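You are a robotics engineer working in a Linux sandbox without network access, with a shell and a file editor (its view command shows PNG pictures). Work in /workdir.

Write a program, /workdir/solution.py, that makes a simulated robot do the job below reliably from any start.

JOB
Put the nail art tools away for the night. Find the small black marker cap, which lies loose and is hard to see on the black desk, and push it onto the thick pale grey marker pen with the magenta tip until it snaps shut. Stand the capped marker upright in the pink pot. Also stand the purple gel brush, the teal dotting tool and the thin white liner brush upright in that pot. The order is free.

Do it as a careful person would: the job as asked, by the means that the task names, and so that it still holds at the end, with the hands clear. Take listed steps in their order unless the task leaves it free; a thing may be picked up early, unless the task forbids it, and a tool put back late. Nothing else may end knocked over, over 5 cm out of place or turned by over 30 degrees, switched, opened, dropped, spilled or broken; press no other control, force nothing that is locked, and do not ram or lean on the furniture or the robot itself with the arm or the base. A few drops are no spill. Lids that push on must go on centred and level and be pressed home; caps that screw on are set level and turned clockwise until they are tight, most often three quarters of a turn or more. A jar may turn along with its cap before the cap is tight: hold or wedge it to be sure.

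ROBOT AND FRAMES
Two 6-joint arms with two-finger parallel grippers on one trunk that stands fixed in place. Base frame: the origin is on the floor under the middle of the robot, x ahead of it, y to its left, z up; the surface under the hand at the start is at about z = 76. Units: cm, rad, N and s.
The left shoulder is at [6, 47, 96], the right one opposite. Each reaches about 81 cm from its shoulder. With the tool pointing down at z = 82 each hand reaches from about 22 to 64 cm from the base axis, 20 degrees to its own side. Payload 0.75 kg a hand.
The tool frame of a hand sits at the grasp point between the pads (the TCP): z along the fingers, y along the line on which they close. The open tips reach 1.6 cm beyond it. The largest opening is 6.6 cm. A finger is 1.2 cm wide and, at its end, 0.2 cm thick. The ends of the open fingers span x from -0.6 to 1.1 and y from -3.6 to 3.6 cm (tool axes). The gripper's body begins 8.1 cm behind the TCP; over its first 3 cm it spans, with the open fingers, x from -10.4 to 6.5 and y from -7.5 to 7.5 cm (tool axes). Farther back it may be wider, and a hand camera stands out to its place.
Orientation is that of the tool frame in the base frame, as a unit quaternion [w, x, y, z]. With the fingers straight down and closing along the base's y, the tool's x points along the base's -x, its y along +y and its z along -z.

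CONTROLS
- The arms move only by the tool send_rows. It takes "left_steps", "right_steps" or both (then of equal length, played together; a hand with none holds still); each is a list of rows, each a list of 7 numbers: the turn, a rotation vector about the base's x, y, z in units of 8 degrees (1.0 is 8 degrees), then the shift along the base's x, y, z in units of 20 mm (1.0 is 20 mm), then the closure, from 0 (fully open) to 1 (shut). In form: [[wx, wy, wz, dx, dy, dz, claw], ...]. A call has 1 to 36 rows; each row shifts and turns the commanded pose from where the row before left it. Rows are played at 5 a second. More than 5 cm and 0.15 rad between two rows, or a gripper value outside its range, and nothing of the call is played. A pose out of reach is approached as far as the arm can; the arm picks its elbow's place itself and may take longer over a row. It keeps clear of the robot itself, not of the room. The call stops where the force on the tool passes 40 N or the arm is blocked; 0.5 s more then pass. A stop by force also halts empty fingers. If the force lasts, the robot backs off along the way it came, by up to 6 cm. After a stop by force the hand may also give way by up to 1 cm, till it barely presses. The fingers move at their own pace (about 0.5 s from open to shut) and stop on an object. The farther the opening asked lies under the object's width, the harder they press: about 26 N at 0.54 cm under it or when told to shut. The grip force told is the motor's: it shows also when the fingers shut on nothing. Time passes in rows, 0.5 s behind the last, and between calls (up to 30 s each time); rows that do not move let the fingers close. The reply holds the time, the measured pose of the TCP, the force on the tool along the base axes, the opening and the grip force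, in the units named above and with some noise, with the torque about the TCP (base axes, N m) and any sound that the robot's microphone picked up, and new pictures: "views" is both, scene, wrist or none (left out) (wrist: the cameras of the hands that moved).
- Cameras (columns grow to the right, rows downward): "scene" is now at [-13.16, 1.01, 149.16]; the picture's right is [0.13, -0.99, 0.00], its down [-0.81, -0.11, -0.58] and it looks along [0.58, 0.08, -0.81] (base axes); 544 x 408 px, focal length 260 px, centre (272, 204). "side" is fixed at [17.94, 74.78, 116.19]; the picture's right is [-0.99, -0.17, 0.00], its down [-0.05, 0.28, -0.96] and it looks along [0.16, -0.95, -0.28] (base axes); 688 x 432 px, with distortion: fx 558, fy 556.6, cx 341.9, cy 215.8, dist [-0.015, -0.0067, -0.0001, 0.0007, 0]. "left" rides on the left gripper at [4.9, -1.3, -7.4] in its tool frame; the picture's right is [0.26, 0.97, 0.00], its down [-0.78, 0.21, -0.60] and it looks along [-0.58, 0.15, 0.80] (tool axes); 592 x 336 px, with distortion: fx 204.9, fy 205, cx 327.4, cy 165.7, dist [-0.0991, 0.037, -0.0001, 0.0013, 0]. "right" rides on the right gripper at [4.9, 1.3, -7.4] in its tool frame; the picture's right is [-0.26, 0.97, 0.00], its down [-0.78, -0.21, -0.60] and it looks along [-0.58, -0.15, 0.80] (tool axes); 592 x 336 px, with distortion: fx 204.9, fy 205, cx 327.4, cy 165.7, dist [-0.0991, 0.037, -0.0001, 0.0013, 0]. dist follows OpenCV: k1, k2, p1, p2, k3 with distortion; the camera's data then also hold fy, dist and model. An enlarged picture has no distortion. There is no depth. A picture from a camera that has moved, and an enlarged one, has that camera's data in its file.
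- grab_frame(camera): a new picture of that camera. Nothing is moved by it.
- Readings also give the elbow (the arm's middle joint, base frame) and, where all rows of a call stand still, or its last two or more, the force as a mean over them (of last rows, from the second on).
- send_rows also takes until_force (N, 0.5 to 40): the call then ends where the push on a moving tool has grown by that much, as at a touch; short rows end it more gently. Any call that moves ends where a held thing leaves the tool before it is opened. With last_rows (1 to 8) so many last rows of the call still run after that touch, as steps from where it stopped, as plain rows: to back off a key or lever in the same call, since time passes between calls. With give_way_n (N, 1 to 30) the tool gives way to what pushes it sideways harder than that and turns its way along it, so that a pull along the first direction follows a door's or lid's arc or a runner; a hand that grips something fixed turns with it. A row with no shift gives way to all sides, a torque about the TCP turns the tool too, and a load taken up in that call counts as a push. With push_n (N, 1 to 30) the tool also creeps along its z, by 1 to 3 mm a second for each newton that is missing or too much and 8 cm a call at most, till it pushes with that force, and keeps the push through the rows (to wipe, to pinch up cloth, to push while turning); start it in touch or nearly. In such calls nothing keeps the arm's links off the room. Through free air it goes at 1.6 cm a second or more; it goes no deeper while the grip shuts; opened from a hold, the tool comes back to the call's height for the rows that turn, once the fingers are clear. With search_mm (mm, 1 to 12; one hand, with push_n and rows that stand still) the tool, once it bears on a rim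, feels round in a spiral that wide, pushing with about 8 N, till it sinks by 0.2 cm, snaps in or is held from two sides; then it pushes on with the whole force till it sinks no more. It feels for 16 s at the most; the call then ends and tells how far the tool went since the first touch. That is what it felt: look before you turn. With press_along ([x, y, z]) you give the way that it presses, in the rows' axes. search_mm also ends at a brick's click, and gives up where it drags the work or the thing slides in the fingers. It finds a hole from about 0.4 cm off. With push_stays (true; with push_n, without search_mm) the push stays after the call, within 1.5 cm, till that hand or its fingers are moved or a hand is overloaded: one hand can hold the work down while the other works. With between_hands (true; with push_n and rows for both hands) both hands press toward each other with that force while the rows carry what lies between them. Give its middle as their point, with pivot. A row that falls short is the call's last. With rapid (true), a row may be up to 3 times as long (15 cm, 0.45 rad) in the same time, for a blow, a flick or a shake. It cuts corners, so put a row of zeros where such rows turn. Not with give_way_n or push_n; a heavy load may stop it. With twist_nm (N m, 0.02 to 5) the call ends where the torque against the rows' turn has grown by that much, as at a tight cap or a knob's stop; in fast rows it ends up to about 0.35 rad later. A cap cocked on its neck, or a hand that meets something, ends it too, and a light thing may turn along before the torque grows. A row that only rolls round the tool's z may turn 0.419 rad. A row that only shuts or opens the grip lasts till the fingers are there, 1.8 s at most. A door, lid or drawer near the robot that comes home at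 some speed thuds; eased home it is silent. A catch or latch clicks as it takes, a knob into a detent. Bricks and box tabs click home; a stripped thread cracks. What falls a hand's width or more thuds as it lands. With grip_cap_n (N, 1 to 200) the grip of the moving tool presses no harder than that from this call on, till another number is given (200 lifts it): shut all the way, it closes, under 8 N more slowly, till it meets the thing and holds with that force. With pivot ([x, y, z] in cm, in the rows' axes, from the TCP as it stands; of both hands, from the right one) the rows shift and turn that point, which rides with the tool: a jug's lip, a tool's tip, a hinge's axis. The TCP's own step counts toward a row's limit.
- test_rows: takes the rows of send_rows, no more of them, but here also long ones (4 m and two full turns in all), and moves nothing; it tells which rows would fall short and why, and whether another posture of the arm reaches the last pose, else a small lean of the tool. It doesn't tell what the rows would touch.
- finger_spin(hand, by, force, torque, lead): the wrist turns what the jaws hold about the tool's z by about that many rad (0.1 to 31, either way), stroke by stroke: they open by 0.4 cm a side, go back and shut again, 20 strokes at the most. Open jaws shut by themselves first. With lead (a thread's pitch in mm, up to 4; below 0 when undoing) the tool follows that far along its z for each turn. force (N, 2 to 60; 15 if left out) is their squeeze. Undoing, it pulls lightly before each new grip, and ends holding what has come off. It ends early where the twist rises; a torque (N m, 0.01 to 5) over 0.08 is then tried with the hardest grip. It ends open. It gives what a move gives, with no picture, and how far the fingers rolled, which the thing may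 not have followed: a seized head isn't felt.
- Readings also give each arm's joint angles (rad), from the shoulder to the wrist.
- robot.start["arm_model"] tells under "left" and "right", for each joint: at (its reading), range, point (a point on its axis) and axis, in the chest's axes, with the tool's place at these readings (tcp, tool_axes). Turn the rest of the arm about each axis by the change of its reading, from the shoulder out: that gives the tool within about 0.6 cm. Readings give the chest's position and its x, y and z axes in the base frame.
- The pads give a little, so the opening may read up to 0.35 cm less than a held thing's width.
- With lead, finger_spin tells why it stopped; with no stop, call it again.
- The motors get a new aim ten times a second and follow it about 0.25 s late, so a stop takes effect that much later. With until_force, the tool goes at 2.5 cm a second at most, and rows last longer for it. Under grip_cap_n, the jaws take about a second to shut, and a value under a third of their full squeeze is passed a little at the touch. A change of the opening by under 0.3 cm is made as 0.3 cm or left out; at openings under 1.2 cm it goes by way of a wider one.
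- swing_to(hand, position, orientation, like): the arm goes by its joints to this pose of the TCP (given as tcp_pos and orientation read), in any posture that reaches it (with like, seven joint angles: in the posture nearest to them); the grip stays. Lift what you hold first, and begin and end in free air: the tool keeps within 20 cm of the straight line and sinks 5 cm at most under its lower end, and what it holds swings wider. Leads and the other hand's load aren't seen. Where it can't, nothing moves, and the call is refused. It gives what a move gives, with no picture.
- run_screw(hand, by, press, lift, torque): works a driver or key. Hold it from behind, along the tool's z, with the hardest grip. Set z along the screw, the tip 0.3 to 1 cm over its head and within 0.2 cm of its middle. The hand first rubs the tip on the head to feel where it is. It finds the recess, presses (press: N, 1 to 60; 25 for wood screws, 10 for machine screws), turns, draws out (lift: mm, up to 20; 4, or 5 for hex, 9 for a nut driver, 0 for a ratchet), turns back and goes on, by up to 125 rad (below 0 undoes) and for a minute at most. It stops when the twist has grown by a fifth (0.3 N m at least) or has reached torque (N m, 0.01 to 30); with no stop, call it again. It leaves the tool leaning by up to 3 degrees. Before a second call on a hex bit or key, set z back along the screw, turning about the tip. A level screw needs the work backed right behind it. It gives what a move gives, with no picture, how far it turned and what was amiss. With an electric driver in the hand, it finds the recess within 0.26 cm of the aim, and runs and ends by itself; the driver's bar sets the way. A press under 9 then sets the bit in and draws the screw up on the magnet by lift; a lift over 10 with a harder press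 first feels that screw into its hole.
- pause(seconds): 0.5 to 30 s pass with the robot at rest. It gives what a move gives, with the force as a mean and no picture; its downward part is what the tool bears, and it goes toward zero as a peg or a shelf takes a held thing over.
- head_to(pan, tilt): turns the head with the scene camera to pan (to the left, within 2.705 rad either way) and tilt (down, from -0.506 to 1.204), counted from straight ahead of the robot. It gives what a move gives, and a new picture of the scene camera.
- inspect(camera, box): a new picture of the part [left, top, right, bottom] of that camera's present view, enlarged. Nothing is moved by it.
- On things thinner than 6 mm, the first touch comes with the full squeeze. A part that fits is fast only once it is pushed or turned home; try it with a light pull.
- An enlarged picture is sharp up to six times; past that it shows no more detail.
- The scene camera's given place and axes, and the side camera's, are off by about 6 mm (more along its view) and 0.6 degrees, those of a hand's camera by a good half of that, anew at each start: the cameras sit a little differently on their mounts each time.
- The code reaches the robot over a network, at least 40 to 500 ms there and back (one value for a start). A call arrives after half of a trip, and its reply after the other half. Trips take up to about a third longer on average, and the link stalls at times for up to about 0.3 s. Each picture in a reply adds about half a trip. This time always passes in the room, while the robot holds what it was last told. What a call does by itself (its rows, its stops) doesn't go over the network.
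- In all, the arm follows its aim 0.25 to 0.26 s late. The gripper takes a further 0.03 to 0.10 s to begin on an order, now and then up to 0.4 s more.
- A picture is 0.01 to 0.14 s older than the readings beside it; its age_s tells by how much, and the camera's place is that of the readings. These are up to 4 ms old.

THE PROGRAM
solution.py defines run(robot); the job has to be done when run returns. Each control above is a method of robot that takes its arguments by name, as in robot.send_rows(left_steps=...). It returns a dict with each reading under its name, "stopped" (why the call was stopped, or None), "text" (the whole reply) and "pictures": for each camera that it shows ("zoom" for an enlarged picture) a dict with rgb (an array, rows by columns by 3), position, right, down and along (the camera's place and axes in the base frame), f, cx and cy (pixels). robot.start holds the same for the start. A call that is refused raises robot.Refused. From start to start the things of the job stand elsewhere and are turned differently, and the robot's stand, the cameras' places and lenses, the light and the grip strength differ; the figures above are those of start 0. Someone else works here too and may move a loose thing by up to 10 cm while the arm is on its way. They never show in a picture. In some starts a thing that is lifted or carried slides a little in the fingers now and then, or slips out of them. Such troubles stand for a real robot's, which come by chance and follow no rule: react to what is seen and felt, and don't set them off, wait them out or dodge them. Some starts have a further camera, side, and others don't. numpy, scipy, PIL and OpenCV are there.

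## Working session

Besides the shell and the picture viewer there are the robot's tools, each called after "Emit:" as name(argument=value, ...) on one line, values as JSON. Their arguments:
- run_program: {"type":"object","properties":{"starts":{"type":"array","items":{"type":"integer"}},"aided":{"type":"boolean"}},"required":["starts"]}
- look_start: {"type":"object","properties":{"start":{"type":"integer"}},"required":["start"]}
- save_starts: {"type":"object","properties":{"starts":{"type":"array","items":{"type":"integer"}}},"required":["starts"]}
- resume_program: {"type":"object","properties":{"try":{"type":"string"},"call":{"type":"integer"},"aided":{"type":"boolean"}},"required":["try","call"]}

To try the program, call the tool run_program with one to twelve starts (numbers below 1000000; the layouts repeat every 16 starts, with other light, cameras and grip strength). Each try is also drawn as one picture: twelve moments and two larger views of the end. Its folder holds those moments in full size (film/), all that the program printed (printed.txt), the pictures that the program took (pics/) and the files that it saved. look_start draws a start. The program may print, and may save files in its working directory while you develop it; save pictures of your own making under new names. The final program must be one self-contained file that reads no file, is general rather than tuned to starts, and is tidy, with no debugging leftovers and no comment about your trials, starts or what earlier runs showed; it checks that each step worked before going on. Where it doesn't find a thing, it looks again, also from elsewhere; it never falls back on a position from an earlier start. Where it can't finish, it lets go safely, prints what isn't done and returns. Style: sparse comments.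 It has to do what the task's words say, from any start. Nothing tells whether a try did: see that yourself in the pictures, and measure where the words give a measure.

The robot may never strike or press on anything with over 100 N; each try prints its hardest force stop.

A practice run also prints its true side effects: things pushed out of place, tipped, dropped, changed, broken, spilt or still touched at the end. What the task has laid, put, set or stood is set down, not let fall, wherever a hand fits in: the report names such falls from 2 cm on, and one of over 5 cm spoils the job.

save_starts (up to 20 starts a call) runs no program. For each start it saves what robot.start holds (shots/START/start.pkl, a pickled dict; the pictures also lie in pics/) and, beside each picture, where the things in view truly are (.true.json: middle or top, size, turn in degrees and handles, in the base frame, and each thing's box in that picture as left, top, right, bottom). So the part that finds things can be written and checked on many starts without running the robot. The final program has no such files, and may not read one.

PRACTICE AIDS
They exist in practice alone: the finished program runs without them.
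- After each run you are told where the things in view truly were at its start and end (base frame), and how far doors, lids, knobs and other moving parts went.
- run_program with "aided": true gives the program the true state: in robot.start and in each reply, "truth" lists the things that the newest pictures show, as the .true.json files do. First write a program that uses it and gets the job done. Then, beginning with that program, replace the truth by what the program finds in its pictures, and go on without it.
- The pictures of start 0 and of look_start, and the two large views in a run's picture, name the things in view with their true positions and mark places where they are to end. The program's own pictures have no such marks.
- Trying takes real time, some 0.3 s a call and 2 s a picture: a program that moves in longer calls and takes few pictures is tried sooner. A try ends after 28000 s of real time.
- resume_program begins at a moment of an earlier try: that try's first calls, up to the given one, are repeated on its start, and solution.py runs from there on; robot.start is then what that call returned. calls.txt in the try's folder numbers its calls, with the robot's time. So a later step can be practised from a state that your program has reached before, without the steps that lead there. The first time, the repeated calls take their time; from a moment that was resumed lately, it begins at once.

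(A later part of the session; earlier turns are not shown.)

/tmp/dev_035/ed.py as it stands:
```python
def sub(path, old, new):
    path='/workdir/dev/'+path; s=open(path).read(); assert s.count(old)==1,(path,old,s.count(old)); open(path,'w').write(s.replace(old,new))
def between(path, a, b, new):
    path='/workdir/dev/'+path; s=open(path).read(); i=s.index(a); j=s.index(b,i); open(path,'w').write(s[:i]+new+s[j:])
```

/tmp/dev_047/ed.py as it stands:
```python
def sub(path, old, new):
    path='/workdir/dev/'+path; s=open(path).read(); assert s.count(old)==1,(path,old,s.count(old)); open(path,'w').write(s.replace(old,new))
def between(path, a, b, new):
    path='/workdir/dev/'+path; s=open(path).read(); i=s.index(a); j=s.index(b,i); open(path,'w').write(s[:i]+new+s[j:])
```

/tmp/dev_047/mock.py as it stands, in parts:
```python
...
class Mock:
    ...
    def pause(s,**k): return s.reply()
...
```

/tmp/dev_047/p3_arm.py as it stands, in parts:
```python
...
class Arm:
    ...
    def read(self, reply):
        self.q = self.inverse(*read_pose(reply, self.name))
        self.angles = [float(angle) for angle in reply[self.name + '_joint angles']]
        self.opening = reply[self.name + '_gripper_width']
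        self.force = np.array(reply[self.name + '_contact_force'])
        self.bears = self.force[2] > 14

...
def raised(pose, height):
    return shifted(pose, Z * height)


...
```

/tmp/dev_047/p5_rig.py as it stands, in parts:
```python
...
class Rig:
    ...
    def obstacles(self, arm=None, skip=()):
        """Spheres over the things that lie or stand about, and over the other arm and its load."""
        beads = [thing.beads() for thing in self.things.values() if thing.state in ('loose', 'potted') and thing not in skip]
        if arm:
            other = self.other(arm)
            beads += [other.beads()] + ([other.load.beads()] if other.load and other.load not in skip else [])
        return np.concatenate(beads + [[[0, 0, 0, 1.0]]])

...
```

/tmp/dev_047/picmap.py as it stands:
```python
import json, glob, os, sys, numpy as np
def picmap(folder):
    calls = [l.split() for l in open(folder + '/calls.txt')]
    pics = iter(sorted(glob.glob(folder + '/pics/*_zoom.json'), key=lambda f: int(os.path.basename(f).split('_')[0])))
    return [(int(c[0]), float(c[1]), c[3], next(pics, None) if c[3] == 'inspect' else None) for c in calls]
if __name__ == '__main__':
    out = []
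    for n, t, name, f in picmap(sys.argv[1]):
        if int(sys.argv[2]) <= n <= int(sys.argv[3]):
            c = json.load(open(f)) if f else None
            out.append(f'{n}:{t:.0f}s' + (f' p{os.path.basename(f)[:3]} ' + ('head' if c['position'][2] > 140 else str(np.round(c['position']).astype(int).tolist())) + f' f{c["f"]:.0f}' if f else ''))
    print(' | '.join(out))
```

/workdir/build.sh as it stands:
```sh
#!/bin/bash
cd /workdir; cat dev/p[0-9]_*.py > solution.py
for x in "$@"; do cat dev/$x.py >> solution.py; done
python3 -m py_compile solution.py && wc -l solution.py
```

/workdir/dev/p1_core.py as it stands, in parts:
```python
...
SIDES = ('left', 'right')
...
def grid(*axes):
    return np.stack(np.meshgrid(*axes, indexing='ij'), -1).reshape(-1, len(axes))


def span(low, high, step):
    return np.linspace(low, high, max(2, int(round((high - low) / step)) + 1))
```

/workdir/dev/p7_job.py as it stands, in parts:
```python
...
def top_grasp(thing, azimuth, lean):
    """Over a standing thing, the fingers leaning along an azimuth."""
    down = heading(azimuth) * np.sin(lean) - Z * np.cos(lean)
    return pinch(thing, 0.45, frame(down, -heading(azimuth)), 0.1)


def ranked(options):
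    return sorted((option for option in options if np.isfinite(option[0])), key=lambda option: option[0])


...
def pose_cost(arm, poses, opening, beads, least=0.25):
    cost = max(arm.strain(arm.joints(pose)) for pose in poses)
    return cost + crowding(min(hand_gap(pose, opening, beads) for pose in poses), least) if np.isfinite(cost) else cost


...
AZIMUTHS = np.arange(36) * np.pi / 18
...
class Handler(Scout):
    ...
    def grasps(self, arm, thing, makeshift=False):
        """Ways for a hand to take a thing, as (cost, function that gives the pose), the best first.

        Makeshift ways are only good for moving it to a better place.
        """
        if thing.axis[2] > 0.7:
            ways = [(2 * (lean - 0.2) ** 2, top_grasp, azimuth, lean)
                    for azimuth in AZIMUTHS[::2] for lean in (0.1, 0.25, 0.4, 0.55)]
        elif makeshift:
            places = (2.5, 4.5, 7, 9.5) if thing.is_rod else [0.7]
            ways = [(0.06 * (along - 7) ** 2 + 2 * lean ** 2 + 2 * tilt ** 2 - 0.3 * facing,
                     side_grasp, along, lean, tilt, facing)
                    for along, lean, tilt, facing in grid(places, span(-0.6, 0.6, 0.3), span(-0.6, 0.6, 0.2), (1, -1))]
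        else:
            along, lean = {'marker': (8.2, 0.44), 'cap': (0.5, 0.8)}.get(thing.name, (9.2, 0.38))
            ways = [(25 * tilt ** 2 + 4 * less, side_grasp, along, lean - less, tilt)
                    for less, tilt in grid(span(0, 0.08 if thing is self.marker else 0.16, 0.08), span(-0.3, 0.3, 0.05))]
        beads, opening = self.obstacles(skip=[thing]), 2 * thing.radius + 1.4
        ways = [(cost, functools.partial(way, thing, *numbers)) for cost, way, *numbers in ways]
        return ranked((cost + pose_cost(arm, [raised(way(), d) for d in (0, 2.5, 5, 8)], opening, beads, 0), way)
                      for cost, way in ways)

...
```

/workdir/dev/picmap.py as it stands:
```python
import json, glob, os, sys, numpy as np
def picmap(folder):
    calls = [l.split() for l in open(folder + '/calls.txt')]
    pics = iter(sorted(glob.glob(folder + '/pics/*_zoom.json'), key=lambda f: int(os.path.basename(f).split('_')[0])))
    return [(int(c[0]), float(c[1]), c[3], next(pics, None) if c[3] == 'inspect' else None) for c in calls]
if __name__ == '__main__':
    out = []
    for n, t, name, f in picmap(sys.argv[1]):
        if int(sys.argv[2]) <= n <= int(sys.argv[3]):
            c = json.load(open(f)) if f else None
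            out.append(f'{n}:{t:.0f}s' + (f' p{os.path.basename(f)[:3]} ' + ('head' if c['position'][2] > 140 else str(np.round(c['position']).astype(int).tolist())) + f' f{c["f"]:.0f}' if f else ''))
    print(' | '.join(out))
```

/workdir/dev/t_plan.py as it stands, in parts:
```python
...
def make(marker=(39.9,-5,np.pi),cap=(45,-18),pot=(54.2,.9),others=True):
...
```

```bash
cd /workdir && cat > /tmp/t4.py <<'E'
import sys;sys.path.insert(0,'dev')
from t_plan import *
for c,p in(((54.4,-.1),(52.7,-4.8)),((54.5,-1.6),(51.9,-6.6)),((49.3,1.2),(42.4,3)),((53.3,-3.2),(50.4,-7.8)),((47.8,4.8),(42.4,3)),((49.4,-2.7),(42.4,-2))):
    j=make((39.9,5,np.pi),c,p,False);beads=j.obstacles(skip=[j.cap]);out=[]
    for arm in j.arms:
      for lean in(.1,.25,.4,.55,.7,.85,1.0):
        r=ranked((pose_cost(arm,[raised(top_grasp(j.cap,az,lean),d) for d in(0,2.5,5,8)],2.6,beads,0),az) for az in AZIMUTHS)
        if r: out.append(f'{arm.name[0]}{lean}:{len(r)}/{r[0][0]:.1f}')
    print(c,p,out)
E
python /tmp/t4.py
```

```text
(54.4, -0.1) (52.7, -4.8) ['l0.7:1/4.0', 'l0.85:1/3.6']
(54.5, -1.6) (51.9, -6.6) ['l0.7:1/3.4', 'l0.85:2/3.0']
(49.3, 1.2) (42.4, 3) ['r0.7:1/3.2', 'r0.85:2/2.4']
(53.3, -3.2) (50.4, -7.8) ['l0.85:2/3.6']
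(47.8, 4.8) (42.4, 3) ['l0.7:2/3.1', 'l0.85:2/2.6']
(49.4, -2.7) (42.4, -2) ['r0.7:1/3.6', 'r0.85:1/2.9']
```

```bash
cd /workdir && python - <<'E'
import sys;sys.path.insert(0,'dev')
from ed import *
sub('p7_job.py',"""            ways = [(2 * (lean - 0.2) ** 2, top_grasp, azimuth, lean)
                    for azimuth in AZIMUTHS[::2] for lean in (0.1, 0.25, 0.4, 0.55)]
""","""            slants = grid(AZIMUTHS, span(0.1, 0.85, 0.15)) if makeshift else grid(AZIMUTHS[::2], span(0.1, 0.55, 0.15))
            ways = [(2 * (lean - 0.2) ** 2, top_grasp, azimuth, lean) for azimuth, lean in slants]
""")
E
./build.sh; (timeout 570 python dev/t_dead.py 104 105 2 0.3 > /tmp/dead_a.txt 2>&1; timeout 540 python dev/t_dead.py 200 236 3 0.8 >> /tmp/dead_a.txt 2>&1 & timeout 560 python dev/t_dead.py 300 336 3 1.5 > /tmp/dead_b.txt 2>&1; wait); cat /tmp/dead_a.txt /tmp/dead_b.txt | awk -F"'\\] \\[" '{n=split($2,a,", "); if ($0 ~ /FAIL|^104|Error/ || n>2) print}' | cut -c1-420; cat /tmp/dead_a.txt /tmp/dead_b.txt | wc -l
```

```text
1848 solution.py
73awk: warning: escape sequence `\]' treated as plain `]'
awk: warning: escape sequence `\[' treated as plain `['
awk: fatal: invalid regexp: unbalanced [: /'] [/
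```

```bash
cd /workdir && python - <<'E'
L=open('/tmp/dead_a.txt').read().splitlines()+open('/tmp/dead_b.txt').read().splitlines()
for l in L:
    if 'FAIL' in l or l.startswith('104') or ' OK ' not in l or l.count('->')>2 or 'unreach' in l or 'slot' in l: print(l[:450])
print(len(L),sum('->' in l for l in L))
E
```

```text
104 OK ['cap@[49.4 -2.7]', 'marker@[44.5  2.4  3. ]'] ['cap->[32.   0.3]', 'marker->[35.7  7.7  3.1]']
203 OK ['marker@[37.2 -6.7  2.5]', 'gel brush@[38.6  7.4  1.9]', 'pot@[ 55.6 -15.4]'] ['capped, no slot', 'gel brush->[36.   4.6  3.1]', 'liner brush->[38.9  4.4  3.1]']
227 OK ['gel brush@[37.6 10.8  2.8]', 'pot@[ 58.1 -11.4]', 'marker@[36.  -8.   3.2]'] ['capped, no slot']
304 FAIL ['pot@[49.1  3.3]', 'gel brush@[31.2 22.8  4.7]', 'cap@[51.8 -0.3]'] ['cap unreachable', 'marker->[36.   4.1  3.1]', 'cap unreachable', 'marker->[34.6 -0.2  3.1]', 'cap unreachable', 'marker->[35.7 -3.5  3.1]', 'cap unreachable', 'marker->[39.3 -8.5  3.1]', 'cap unreachable']
319 OK ['marker@[43.6  1.2  4.7]', 'gel brush@[35.2 23.2  3.2]', 'pot@[48.6 -6.1]'] ['cap unreachable', 'marker->[36.   8.1  3.1]']
320 FAIL ['cap@[46.7 -5.2]', 'marker@[31.1 -1.2  3.3]', 'dotting tool@[29.2 -8.5  4.7]'] ['cap unreachable', 'marker->[38.6  4.  -2.6]', 'cap unreachable', 'marker->[39.4  8.6  3.1]', 'cap unreachable', 'marker->[36.1  7.5  3.1]', 'cap unreachable', 'marker->[35.6  0.2  3.1]', 'cap unreachable']
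73 34
```

```bash
cd /workdir && cat > dev/again.py <<'E'


# ================= development only: begin from a resumed moment
_run_again = run
def run(robot):
    class Proxy:
        Refused = robot.Refused
        def __getattr__(s, name): return getattr(robot, name)
    p = Proxy(); replies = [robot.grab_frame(camera=c) for c in SIDES]
    p.start = dict(robot.pause(seconds=0.5), pictures={c: r['pictures'][c] for c, r in zip(SIDES, replies)})
    _run_again(p)
E
./build.sh state debug again; cat dev/log.sh
```

```text
1991 solution.py
#!/bin/bash
# log.sh run from to : compact view of dev.txt
grep -vE " settle |slots|cap spots|  push|    fit .* share (0\.[6-9]|1\.)" runs/$1/dev.txt | sed 's/\. / /g; s/  */ /g; s/\[ /[/g; s/ \]/]/g; s/ c[0-9]* / /' | cut -c1-${4:-150} | sed -n "${2:-1},${3:-999}p"
```

Emit:
resume_program(try="047_start2035", call=59, aided=true)

```text
start 2035: the program ran to its end; ended at 660 s after 274 calls; force stops 0; side effects: none; picture: runs/048_start2035/film.png
truly, at the start (base frame, cm): marker pen middle [39.1, -5.0, 76.6], turned -90.0 degrees; brush pot middle [54.2, 0.9, 79.8], turned 56.0 degrees; gel brush middle [30.9, 3.0, 76.4], turned -90.0 degrees; dotting tool middle [30.7, -19.0, 76.4], turned -90.0 degrees; liner brush middle [45.7, 7.0, 76.4], turned -90.0 degrees; marker cap middle [45.0, -18.0, 77.1], turned -90.0 degrees; gel polish box lid middle [61.4, -35.8, 77.9], turned to -0.0 degrees (shut 0.0, open 150.0); gel polish box middle [61.6, -35.7, 76.9], turned -72.0 degrees; jar lid middle [72.0, -15.0, 78.1], turned -90.0 degrees; mixing cup middle [67.9, -33.9, 76.8], turned -90.0 degrees; nail tip case lid middle [71.9, -8.0, 77.9], turned to -0.0 degrees (shut 0.0, open 115.0);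 nail tip case middle [72.0, -8.0, 76.9], turned -90.0 degrees; nail buffer middle [70.8, -35.2, 77.9], turned -87.0 degrees
truly, at the end (base frame, cm): marker pen middle [56.2, 1.0, 82.3], turned 93.0 degrees; brush pot middle [54.2, 0.9, 79.8], turned 56.0 degrees; gel brush middle [54.5, -1.6, 83.3], turned 19.0 degrees; dotting tool middle [54.1, 3.4, 83.4], turned 39.0 degrees; liner brush middle [52.3, -0.6, 83.6], turned -22.0 degrees; gel polish box lid middle [61.4, -35.8, 77.9], turned to -0.0 degrees (shut 0.0, open 150.0); gel polish box middle [61.6, -35.7, 76.9], turned -72.0 degrees; gel polish bottle middle [54.5, -57.7, 78.0], turned -46.0 degrees; marker cap middle [57.3, 1.0, 87.5], turned 97.0 degrees; mixing cup middle [67.9, -33.9, 76.8], turned -90.0 degrees
truly, parts that move: gel polish box lid turns from 0 (shut) to 150 (open) degrees: -0 at the start, -0 to -0 on the way, -0 at the end; nail tip case lid turns from 0 (shut) to 115 (open) degrees: -0 at the start, -0 to -0 on the way, -0 at the end
The marker is capped and all four tools stand in the pot.
```

```bash
cd /workdir && dev/log.sh 048_start2035 1 40 190; ./build.sh state debug
```

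```text
[2-2] t154 locate True [0.96 0.96] pot [52.76 1.54 79.75] ax [0 0 1.] d [-1.44 0.64 -0.05] tilt 0
[2-2] t154 locate True [0.63 0.56] marker [29.11 -3.13 76.58] ax [-1 -0 0.] d [-0.99 0.67 -0.02] tilt 90
[2-2] t154 locate True [0.93 0.89] gel brush [29.95 3.6 76.4] ax [-1 -0 0.] d [-0.95 0.6 0] tilt 90
[2-2] t154 locate True [0.93 0.77] dotting tool [29.82 -18.21 76.4] ax [-1 -0.01 0] d [-0.88 0.79 0] tilt 90
[2-2] t154 locate True [0.62 0.61] liner brush [44.54 7.6 76.4] ax [-1 -0.01 0] d [-1.16 0.6 0] tilt 90
[0-34] t252 calibrate 
left [-0.62 0.26 -0.09 0.78 -1.05 1.14] [-0.38 0 -0.01] [-0.32 0.35 0.64]
right [0.43 -0.17 0.09 -0.95 -3.31 0.04] [-0.55 0.18 -0.16] [-0.11 -0 0.15]
marker [30.42 -3.64 76.58] ax [-1 0.01 0] d [0.32 0.16 -0.02] tilt 90
gel brush [31.29 3.1 76.4] ax [-1 0 0.] d [0.39 0.1 0] tilt 90
dotting tool [31.11 -18.81 76.4] ax [-1 -0 0.] d [0.41 0.19 0] tilt 90
liner brush [45.95 7.09 76.4] ax [-1 0 0.] d [0.25 0.09 0] tilt 90
[35-35] t252 locate True [0.96 0.96] pot [54.26 0.96 79.75] ax [0 0 1.] d [0.06 0.06 -0.05] tilt 0
 fit cap share 0.34 x [0.01 0.16] [1 -5.] [-4 4.]
 fit cap share 0.32 x [0.02 -0.01 -0.1] [-5 0.] [4 8.]
 fit cap share 0.23 x [0.14 0.13 -0.05] [5 -4.] [-2 -2.]
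[43-43] t270 locate True [0.65 0.45] cap [45.42 -17.93 77.1] ax [0 0 1.] d [0.42 0.07 0] tilt 0
[35-43] t270 find_cap cap [45.42 -17.93 77.1] ax [0 0 1.] d [0.42 0.07 0] tilt 0
[45-45] t274 locate True [0.96 0.54] pot [54.26 0.96 79.75] ax [0 0 1.] d [0.06 0.06 -0.05] tilt 0
[45-45] t274 plan_capping 18 cost 7.5 left foot [38 -4 76.] point [-0 -1 0.] pick [5.93 0.25]
[52-52] t287 locate True [0.91 0.64] marker [30.49 -3.64 76.58] ax [-1 0 0.] d [0.39 0.16 -0.02] tilt 90
[60-61] t304 grip left 0 -> 1.08
[45-62] t306 take left marker [30.49 -3.66 80.43] ax [-1 0 -0.] d [0.29 0.04 -0.07] tilt 90 grasp [8.2 0.36 0.05] hold [-7.34 0 4.14] [0.94 -0 -0.35]
[65-68] t312 check_hold 0.22 marker [38.29 -3.69 84.95] ax [0.01 -0.02 1] d [0.39 0.31 0.15] tilt 1 hold [-7.23 0.06 3.98] [0.94 -0.02 -0.35]
[71-74] t319 check_hold 0.39 marker [38.09 -4.31 81.82] ax [0 0.01 1] d [0.39 -0.01 -0.08] tilt 1 hold [-7.27 0.09 4.37] [0.93 -0.02 -0.36]
 fit cap share 0.37 x [0.07 0.02]
[80-80] t328 locate True [0.93 0.58] cap [45.33 -17.8 77.1] ax [0 0 1.] d [0.33 0.2 0] tilt 0
[84-85] t338 grip right 0 -> 1.11
[74-86] t340 take right cap [45.45 -17.78 81.11] ax [-0 0.01 1] d [0.25 0.32 -0.09] tilt 1 grasp [5.93 0.25] hold [0.5 -0 1.89] [-0.25 -0 -0.97]
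[90-91] t348 sight_seat [-0 -0.11 0.1] cap [38.1 -4.3 89.7] ax [0 0.01 1] d [0.4 -0.1 0] tilt 1
[100-102] t360 sight_mouth True [0.03 0.05 1.91] F [15 16 -2.] w 1.11 true [0 0.1 2] tilt 1 0
[107-109] t373 sight_mouth True [-0.04 -0.15 1.44] F [-1 -1 -3.] w 1.11 true [-0.1 -0.1 1.5] tilt 1 0
[110-112] t376 sight_mouth True [-0.02 0 0.43] F [-11 -13 1.] w 1.11 true [0 0 0.5] tilt 1 0
[89-112] t376 start_cap 
 SOUND 117 heard: snap
[112-118] t386 press True r dp [-0.01 -0.03 -0] dr 0.005 F [-7 -8 -6] w 1.08
[118-120] t392 let_go right on
[120-122] t392 neck_shows False
[128-129] t417 watch_pot right tcp [49.69 -9.6 102.72] eye [47.87 -17.07 106.82] room 3.0
[131-132] t417 check_hold 0.25 marker [56.03 0.62 92.15] ax [0.2 -0.01 0.98] d [0.43 0.22 0.15] tilt 11 hold [-7.23 0.12 4.12] [0.94 -0.01 -0.34]
1980 solution.py
```

Emit:
run_program(starts=[2031], aided=true)

```text
start 2031: the program ran to its end; ended at 454 s after 282 calls; force stops 0; side effects: none; picture: runs/049_start2031/film.png
truly, at the start (base frame, cm): marker pen middle [39.1, 5.0, 76.6], turned -90.0 degrees; brush pot middle [50.8, 1.5, 79.8], turned 176.0 degrees; gel brush middle [30.9, 13.0, 76.4], turned -90.0 degrees; dotting tool middle [30.7, -9.0, 76.4], turned -90.0 degrees; liner brush middle [45.7, 17.0, 76.4], turned -90.0 degrees; marker cap middle [45.0, -8.0, 77.1], turned -90.0 degrees
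truly, at the end (base frame, cm): marker pen middle [52.8, 1.4, 82.3], turned 92.0 degrees; brush pot middle [50.8, 1.5, 79.8], turned 176.0 degrees; gel brush middle [51.3, 3.9, 83.4], turned 10.0 degrees; dotting tool middle [51.4, -1.0, 83.4], turned 7.0 degrees; liner brush middle [48.2, 1.7, 83.5], turned -60.0 degrees; gel polish bottle middle [54.5, -47.7, 78.0], turned -46.0 degrees; gel polish box lid middle [61.4, -25.8, 77.9], turned to -0.0 degrees (shut 0.0, open 150.0); swatch stick middle [57.0, -47.9, 76.2], turned -64.0 degrees; gel polish box middle [61.6, -25.7, 76.9], turned -72.0 degrees; brush cap middle [56.6, -53.6, 76.8], turned 16.0 degrees; marker cap middle [54.1, 1.1, 87.5], turned 29.0 degrees
truly, parts that move: gel polish box lid turns from 0 (shut) to 150 (open) degrees: -0 at the start, -0 to -0 on the way, -0 at the end; nail tip case lid turns from 0 (shut) to 115 (open) degrees: -0 at the start, -0 to -0 on the way, -0 at the end
The liner brush was let go inside the pot, but is hidden there.
The marker is capped and all four tools stand in the pot.
```

```bash
cd /workdir && grep -E "cap spots|find_cap|locate .* cap|fit cap" runs/049_start2031/dev.txt | head -14 | cut -c1-230; python dev/picmap.py runs/047_start2031 34 150 | tr '|' '\n' | grep ' p' | awk '{printf "%s | ", $0}' | cut -c1-2600; cat mont.py | head -20
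```

```text
   cap spots 0.73@[45.  -7.5] 0.59@[ 56.7 -25.6]L 0.55@[ 57.2 -26.8]L 0.54@[ 56.5 -24.6]L 0.52@[44.5 -7. ]L 0.49@[45.7 -8.5]L 0.42@[ 62.6 -15.3]L 0.42@[35.1 14.2]L
   cap spots 0.61@[45.1 -7.8] 0.44@[45.  -8.5]L 0.35@[43.8 -7.1] 0.32@[46.3 -7.9]L
    fit cap share 0.57 x [ 0.1   0.24 -0.17] [ 8. -1.] [-4. -7.]
[45-45] t123 c0 locate True [0.61 0.44] cap [45.24 -7.77 77.1 ] ax [0. 0. 1.] d [0.24 0.23 0.  ] tilt 0
[37-45] t123 c5 find_cap cap [45.24 -7.77 77.1 ] ax [0. 0. 1.] d [0.24 0.23 0.  ] tilt 0
   cap spots 0.96@[45.2 -7.8] 0.37@[ 45.4 -10.5]
    fit cap share 0.24 x [0.2  0.15]
[82-82] t173 c0 locate True [0.96 0.37] cap [45.2 -7.8 77.1] ax [0. 0. 1.] d [0.2 0.2 0. ] tilt 0
 35:104s p048 [31, 5, 97] f270  |  37:111s p051 head f610  |  38:111s p052 head f1357  |  39:111s p053 head f1357  |  40:111s p054 head f1357  |  41:111s p055 head f1357  |  43:120s p058 [30, -6, 88] f898  |  45:124s p060 [41, -19, 91] f893  |  47:128s p063 [49, -32, 91] f811  |  49:133s p065 [52, -15, 91] f958  |  52:146s p069 [57, -35, 93] f877  |  55:158s p073 [54, -20, 91] f736  |  58:170s p077 [42, -24, 91] f306  |  61:181s p081 [39, -7, 97] f305  |  64:191s p085 [27, -4, 88] f791  |  66:197s p087 [36, 16, 91] f890  |  68:203s p090 [30, -4, 94] f310  |  70:209s p092 [39, 23, 96] f318  |  73:218s p096 [43, 18, 92] f904  |  76:228s p099 [42, 14, 93] f830  |  79:238s p103 [42, 14, 92] f799  |  82:248s p106 [44, 9, 91] f643  |  85:257s p110 [16, -6, 100] f335  |  87:260s p112 [31, -24, 96] f308  |  90:268s p116 [29, -1, 88] f814  |  92:272s p118 [38, 14, 89] f780  |  94:274s p120 [32, 19, 95] f297  |  96:280s p122 [13, 11, 101] f347  |  99:294s p126 [45, 15, 88] f760  |  102:304s p130 [34, 10, 95] f877  |  105:314s p133 [38, -22, 94] f385  |  107:319s p135 [45, -25, 94] f308  |  111:332s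 p140 [45, 30, 93] f362  |  114:343s p144 [43, 22, 95] f300  |  117:351s p147 [31, -6, 91] f328  |  119:356s p149 [38, -36, 103] f352  |  122:366s p153 [48, -31, 89] f807  |  125:377s p156 [51, -27, 91] f764  |  128:382s p159 [31, 38, 99] f329  |  130:388s p162 [34, 5, 94] f329  |  133:402s p165 [54, 28, 90] f909  |  136:414s p169 [48, 12, 94] f807  |  139:421s p172 [28, -35, 100] f313  |  141:426s p174 [31, -5, 95] f325  |  144:439s p178 [36, -33, 88] f888  |  147:449s p181 [32, -30, 89] f807  |  150:457s p184 [6, 26, 95] f341 | 
import sys
from PIL import Image, ImageDraw
def mont(files,out,cols=3,scale=1.0,gamma=1.0):
    ims=[Image.open(f).convert('RGB') for f in files]
    w=max(i.size[0] for i in ims);h=max(i.size[1] for i in ims)
    rows=(len(ims)+cols-1)//cols
    M=Image.new('RGB',(w*cols,h*rows))
    for k,(i,f) in enumerate(zip(ims,files)):
        if gamma!=1: i=i.point(lambda v:int(255*(v/255)**gamma))
        ImageDraw.Draw(i).text((3,3),'/'.join(f.replace('/pics','').split('/')[-2:]),fill=(255,255,0))
        M.paste(i,((k%cols)*w,(k//cols)*h))
    if scale!=1: M=M.resize((int(M.size[0]*scale),int(M.size[1]*scale)),Image.LANCZOS)
    M.save(out)
if __name__=='__main__':
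    mont(sys.argv[5:],sys.argv[1],int(sys.argv[2]),float(sys.argv[3]),float(sys.argv[4]))
```

```bash
cd /workdir && python mont.py v/m.png 2 1 0.6 runs/047_start2031/pics/058_zoom.png runs/047_start2031/pics/060_zoom.png $(ls runs/049_start2031/fit_045*cap*.jpg | head -2); sed -n 400,560p solution.py
```

```text
    best = np.argsort(-contrast)[:400]
    points = points[best[contrast[best] > 0.03], :2]
    if not lying:
        return points
    angles = np.arange(0, 2 * np.pi, np.pi / (45 if thing.is_rod else 8))
    return np.c_[np.repeat(points, len(angles), 0), np.tile(angles, len(points))]


# ---------------------------------------------------------------- measuring things

def outline(view, thing, pose, count=44):
    """Points on the silhouette as (distance along the axis, offset from it), and their image normals."""
    base, axis = pose
    spokes = heading(np.arange(32) * np.pi / 16) @ frame(axis, view.eye - base + 1e-4).T
    s = np.repeat(thing.profile[:, 0], 32)
    offsets = np.concatenate([spokes * r for r in thing.profile[:, 1]])
    pixels = view.project(base + np.outer(s, axis) + offsets)
    hull = cv2.convexHull(pixels.astype(np.float32), returnPoints=False)[:, 0]
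    after = np.roll(hull, -1)
    sides = pixels[after] - pixels[hull]
    weights = norm(sides) + 0.25 * norm(sides).mean()
    run = (np.arange(count) + 0.5) / count * weights.sum()
    k = np.searchsorted(np.cumsum(weights), run)
    t = 1 - (np.cumsum(weights)[k] - run) / weights[k]
    s = s[hull[k]] * (1 - t) + s[after[k]] * t
    offsets = offsets[hull[k]] * (1 - t[:, None]) + offsets[after[k]] * t[:, None]
    normals = unit(sides[k, ::-1] * [1, -1])
    return s, offsets, normals * np.sign(dot(normals, pixels[hull[k]] - pixels[hull].mean(0)))[:, None]


def find_edges(view, colour, pixels, normals, reach):
    """Where the signal falls most along each normal, and which of these edges are clear."""
    steps = np.arange(-np.ceil(reach) - 3, np.ceil(reach) + 3.1, 0.5)
    lines = pixels[:, None] + steps[:, None] * normals[:, None]
    along = normals[:, None, ::-1] * [1, -1]
    profile = np.mean([view.sample(colour, lines + along * d) for d in (-1.5, 0, 1.5)], 0)
    fall = -ndimage.gaussian_filter1d(profile, 2, axis=1, order=1, mode='nearest') * 7
    k = (fall * (1 - 0.4 * (steps / steps[-1]) ** 2))[:, 4:-4].argmax(1) + 4
    rows = np.arange(len(k))
    before, peak, after = fall[rows, k - 1], fall[rows, k], fall[rows, k + 1]
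    shift = steps[k] + 0.5 * np.clip((after - before) / np.maximum(4 * peak - 2 * before - 2 * after, 1e-6), -1, 1)
    return pixels + shift[:, None] * normals, (peak > 0.12) & (k > 4) & (k < len(steps) - 5)


def near_arc(view, centre, axis, radius, angles):
    """Offsets along the near side of a circle around an axis, and their image normals, which point along the axis."""
    facing, side, _ = frame(axis, view.eye - centre).T
    offsets = (np.outer(np.cos(angles), facing) + np.outer(np.sin(angles), side)) * radius
    normals = unit(np.gradient(view.project(centre + offsets), axis=0)[:, ::-1] * [1, -1])
    return offsets, normals * np.sign(normals @ (view.project(centre + axis * 0.1) - view.project(centre)))[:, None]


def flanks(view, centre, axis, radii):
    """Offsets to both sides of an axis for each radius, and their image normals."""
    side, middle = frame(axis, view.eye - centre)[:, 1], view.project(centre)
    across = unit(view.project(centre + axis * 0.1) - middle)[::-1] * [1, -1]
    across *= np.sign(across @ (view.project(centre + side * 0.1) - middle))
    return np.outer(np.kron(radii, [1, -1]), side), np.outer([1, -1] * len(radii), across)


def body_lines(view, thing, pose):
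    """Where a thing has edges, as groups of (colour, distances along its axis, offsets from it, outward normals)."""
    base, axis = pose
    s, offsets, normals = outline(view, thing, pose)
    top = s > thing.body - 1e-3
    if thing.name == 'pot':
        return [(colour, s[part], offsets[part], normals[part]) for colour, part in (('pink', ~top), ('rim', top)) if part.any()]
    if thing.name == 'cap':
        if axis[2] > 0.7 and view.eye[2] > base[2] + thing.body:
            offsets[top] *= -1
        return [(thing.colour, s, offsets, normals)]
    keep, seam, fan = s < thing.body - 0.15, base + axis * thing.body, span(-0.45, 0.45, 0.3)
    lines = [(thing.colour, s[keep], offsets[keep], normals[keep])]
    if thing.tip == 'magenta':
        offsets, normals = near_arc(view, seam, axis, thing.radius if (view.eye - seam) @ axis < 0 else NECK, fan)
        lines += [('magenta', np.full(4, thing.body), offsets, -normals),
                  ('magenta', thing.body + np.repeat([0.35, 0.6, 1.5], 2), *flanks(view, seam, axis, [NECK, NECK, 0.09]))]
    elif thing.colour != 'white' or thing.tip == 'black':
        lines += [(thing.colour, np.full(4, thing.body), *near_arc(view, seam, axis, thing.radius, fan))]
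    else:
        root = base + axis * HAIR_ROOT
        offsets, normals = near_arc(view, root, axis, HAIR, fan)
        lines += [('tan', np.full(4, HAIR_ROOT), offsets, -normals), ('tan', np.full(4, thing.length), offsets / 2, normals),
                  ('tan', HAIR_ROOT + np.repeat([0.3, 0.6, 0.9], 2), *flanks(view, root, axis, [HAIR] * 3))]
    return lines


def neck_lines(view, marker, pose):
    """The foot and the flanks of the marker's neck."""
    seam, heights = pose[0] + pose[1] * marker.body, span(0.1, 0.6, 0.1)
    offsets, normals = near_arc(view, seam, pose[1], NECK, span(-1.4, 1.4, 0.1))
    return [('magenta', np.full(len(offsets), marker.body), offsets, -normals),
            ('magenta', marker.body + np.repeat(heights, 2), *flanks(view, seam, pose[1], np.full(len(heights), NECK)))]


def rim_lines(seat, view, cap, pose):
    """The rim of the cap's mouth where it hides the neck of the marker."""
    offsets, normals = near_arc(view, *pose, CAP_MOUTH, span(-1.2, 1.2, 0.1))
    aside = abs((pose[0] + offsets - seat) @ frame(pose[1], view.eye - pose[0])[:, 1])
    keep = aside <= max(0.33, aside.min())
    return [('magenta', np.zeros(keep.sum()), offsets[keep], normals[keep])]


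class Edges:
    """Edges of one thing as measured in one view."""

    def __init__(self, view, thing, pose, reach, lines=body_lines):
        self.view, self.thing = view, thing
        base, axis = pose
        parts = []
        for colour, s, offsets, normals in lines(view, thing, pose):
            points = base + np.outer(s, axis) + offsets
            scale = view.scale(base + axis * (thing.body / 2 if lines is body_lines else s[0]))
            found, clear = find_edges(view, colour, view.project(points), normals, max(reach * scale, 1.5))
            shown = view.shows(points, colour) & view.shows(points + normals @ view.axes[:, :2].T * 3 / scale, colour)
            parts.append((s, offsets, normals, found, clear & shown, shown))
        s, offsets, normals, found, clear, shown = (np.concatenate(p) for p in zip(*parts))
        self.s, self.offsets, self.normals, self.pixels = s[clear], offsets[clear], normals[clear], found[clear]
        self.noise, self.expected = (0.5 + 0.015 * scale) * (1 if lines is body_lines else 0.55), shown.sum()

    def misfit(self, pose):
        points = pose[0] + np.outer(self.s, pose[1]) + self.offsets
        return dot(self.view.project(points) - self.pixels, self.normals) / self.noise

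    def agreeing(self, pose):
        return int((abs(self.misfit(pose)) < 2.5).sum())


def soften(misfit):
    """Residuals whose squares make a cost that all but ignores outliers."""
    return np.sign(misfit) * 1.5 * np.sqrt(np.log1p((misfit / 1.5) ** 2))


def fit(thing, views, family, start, spread, reaches=(0.25, 0.12, 0.07), drifting=()):
    """Refine a pose of a family on the edges in the views: its numbers, and the share of edges that agree.

    The aim of the drifting views is corrected along with it.
    """
    def numbers(z):
        for view, drift in zip(drifting, z[len(start):].reshape(-1, 2)):
            view.drift = 0.005 * drift
        return start + z[:len(start)] * spread

    z = np.zeros(len(start) + 2 * len(drifting))
    for reach in reaches:
        pose = family(numbers(z))
        edges = [Edges(view, thing, pose, reach) for view in views]

        def residuals(z):
            pose = family(numbers(z))
            return np.concatenate([soften(e.misfit(pose) * min(1, 0.1 / reach)) for e in edges] + [z])

        z = least_squares(residuals, z, max_nfev=20).x
    x = numbers(z)
    return x, sum(e.agreeing(family(x)) for e in edges) / (sum(e.expected for e in edges) + 3)


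def mouth_offset(cap, marker, rotation, views):
    """How far the mouth of the held cap is from its seat on the marker, or None where the views don't tell.

    The first view is from the hand that holds the marker, the second from the one, so turned, that holds the cap.
```

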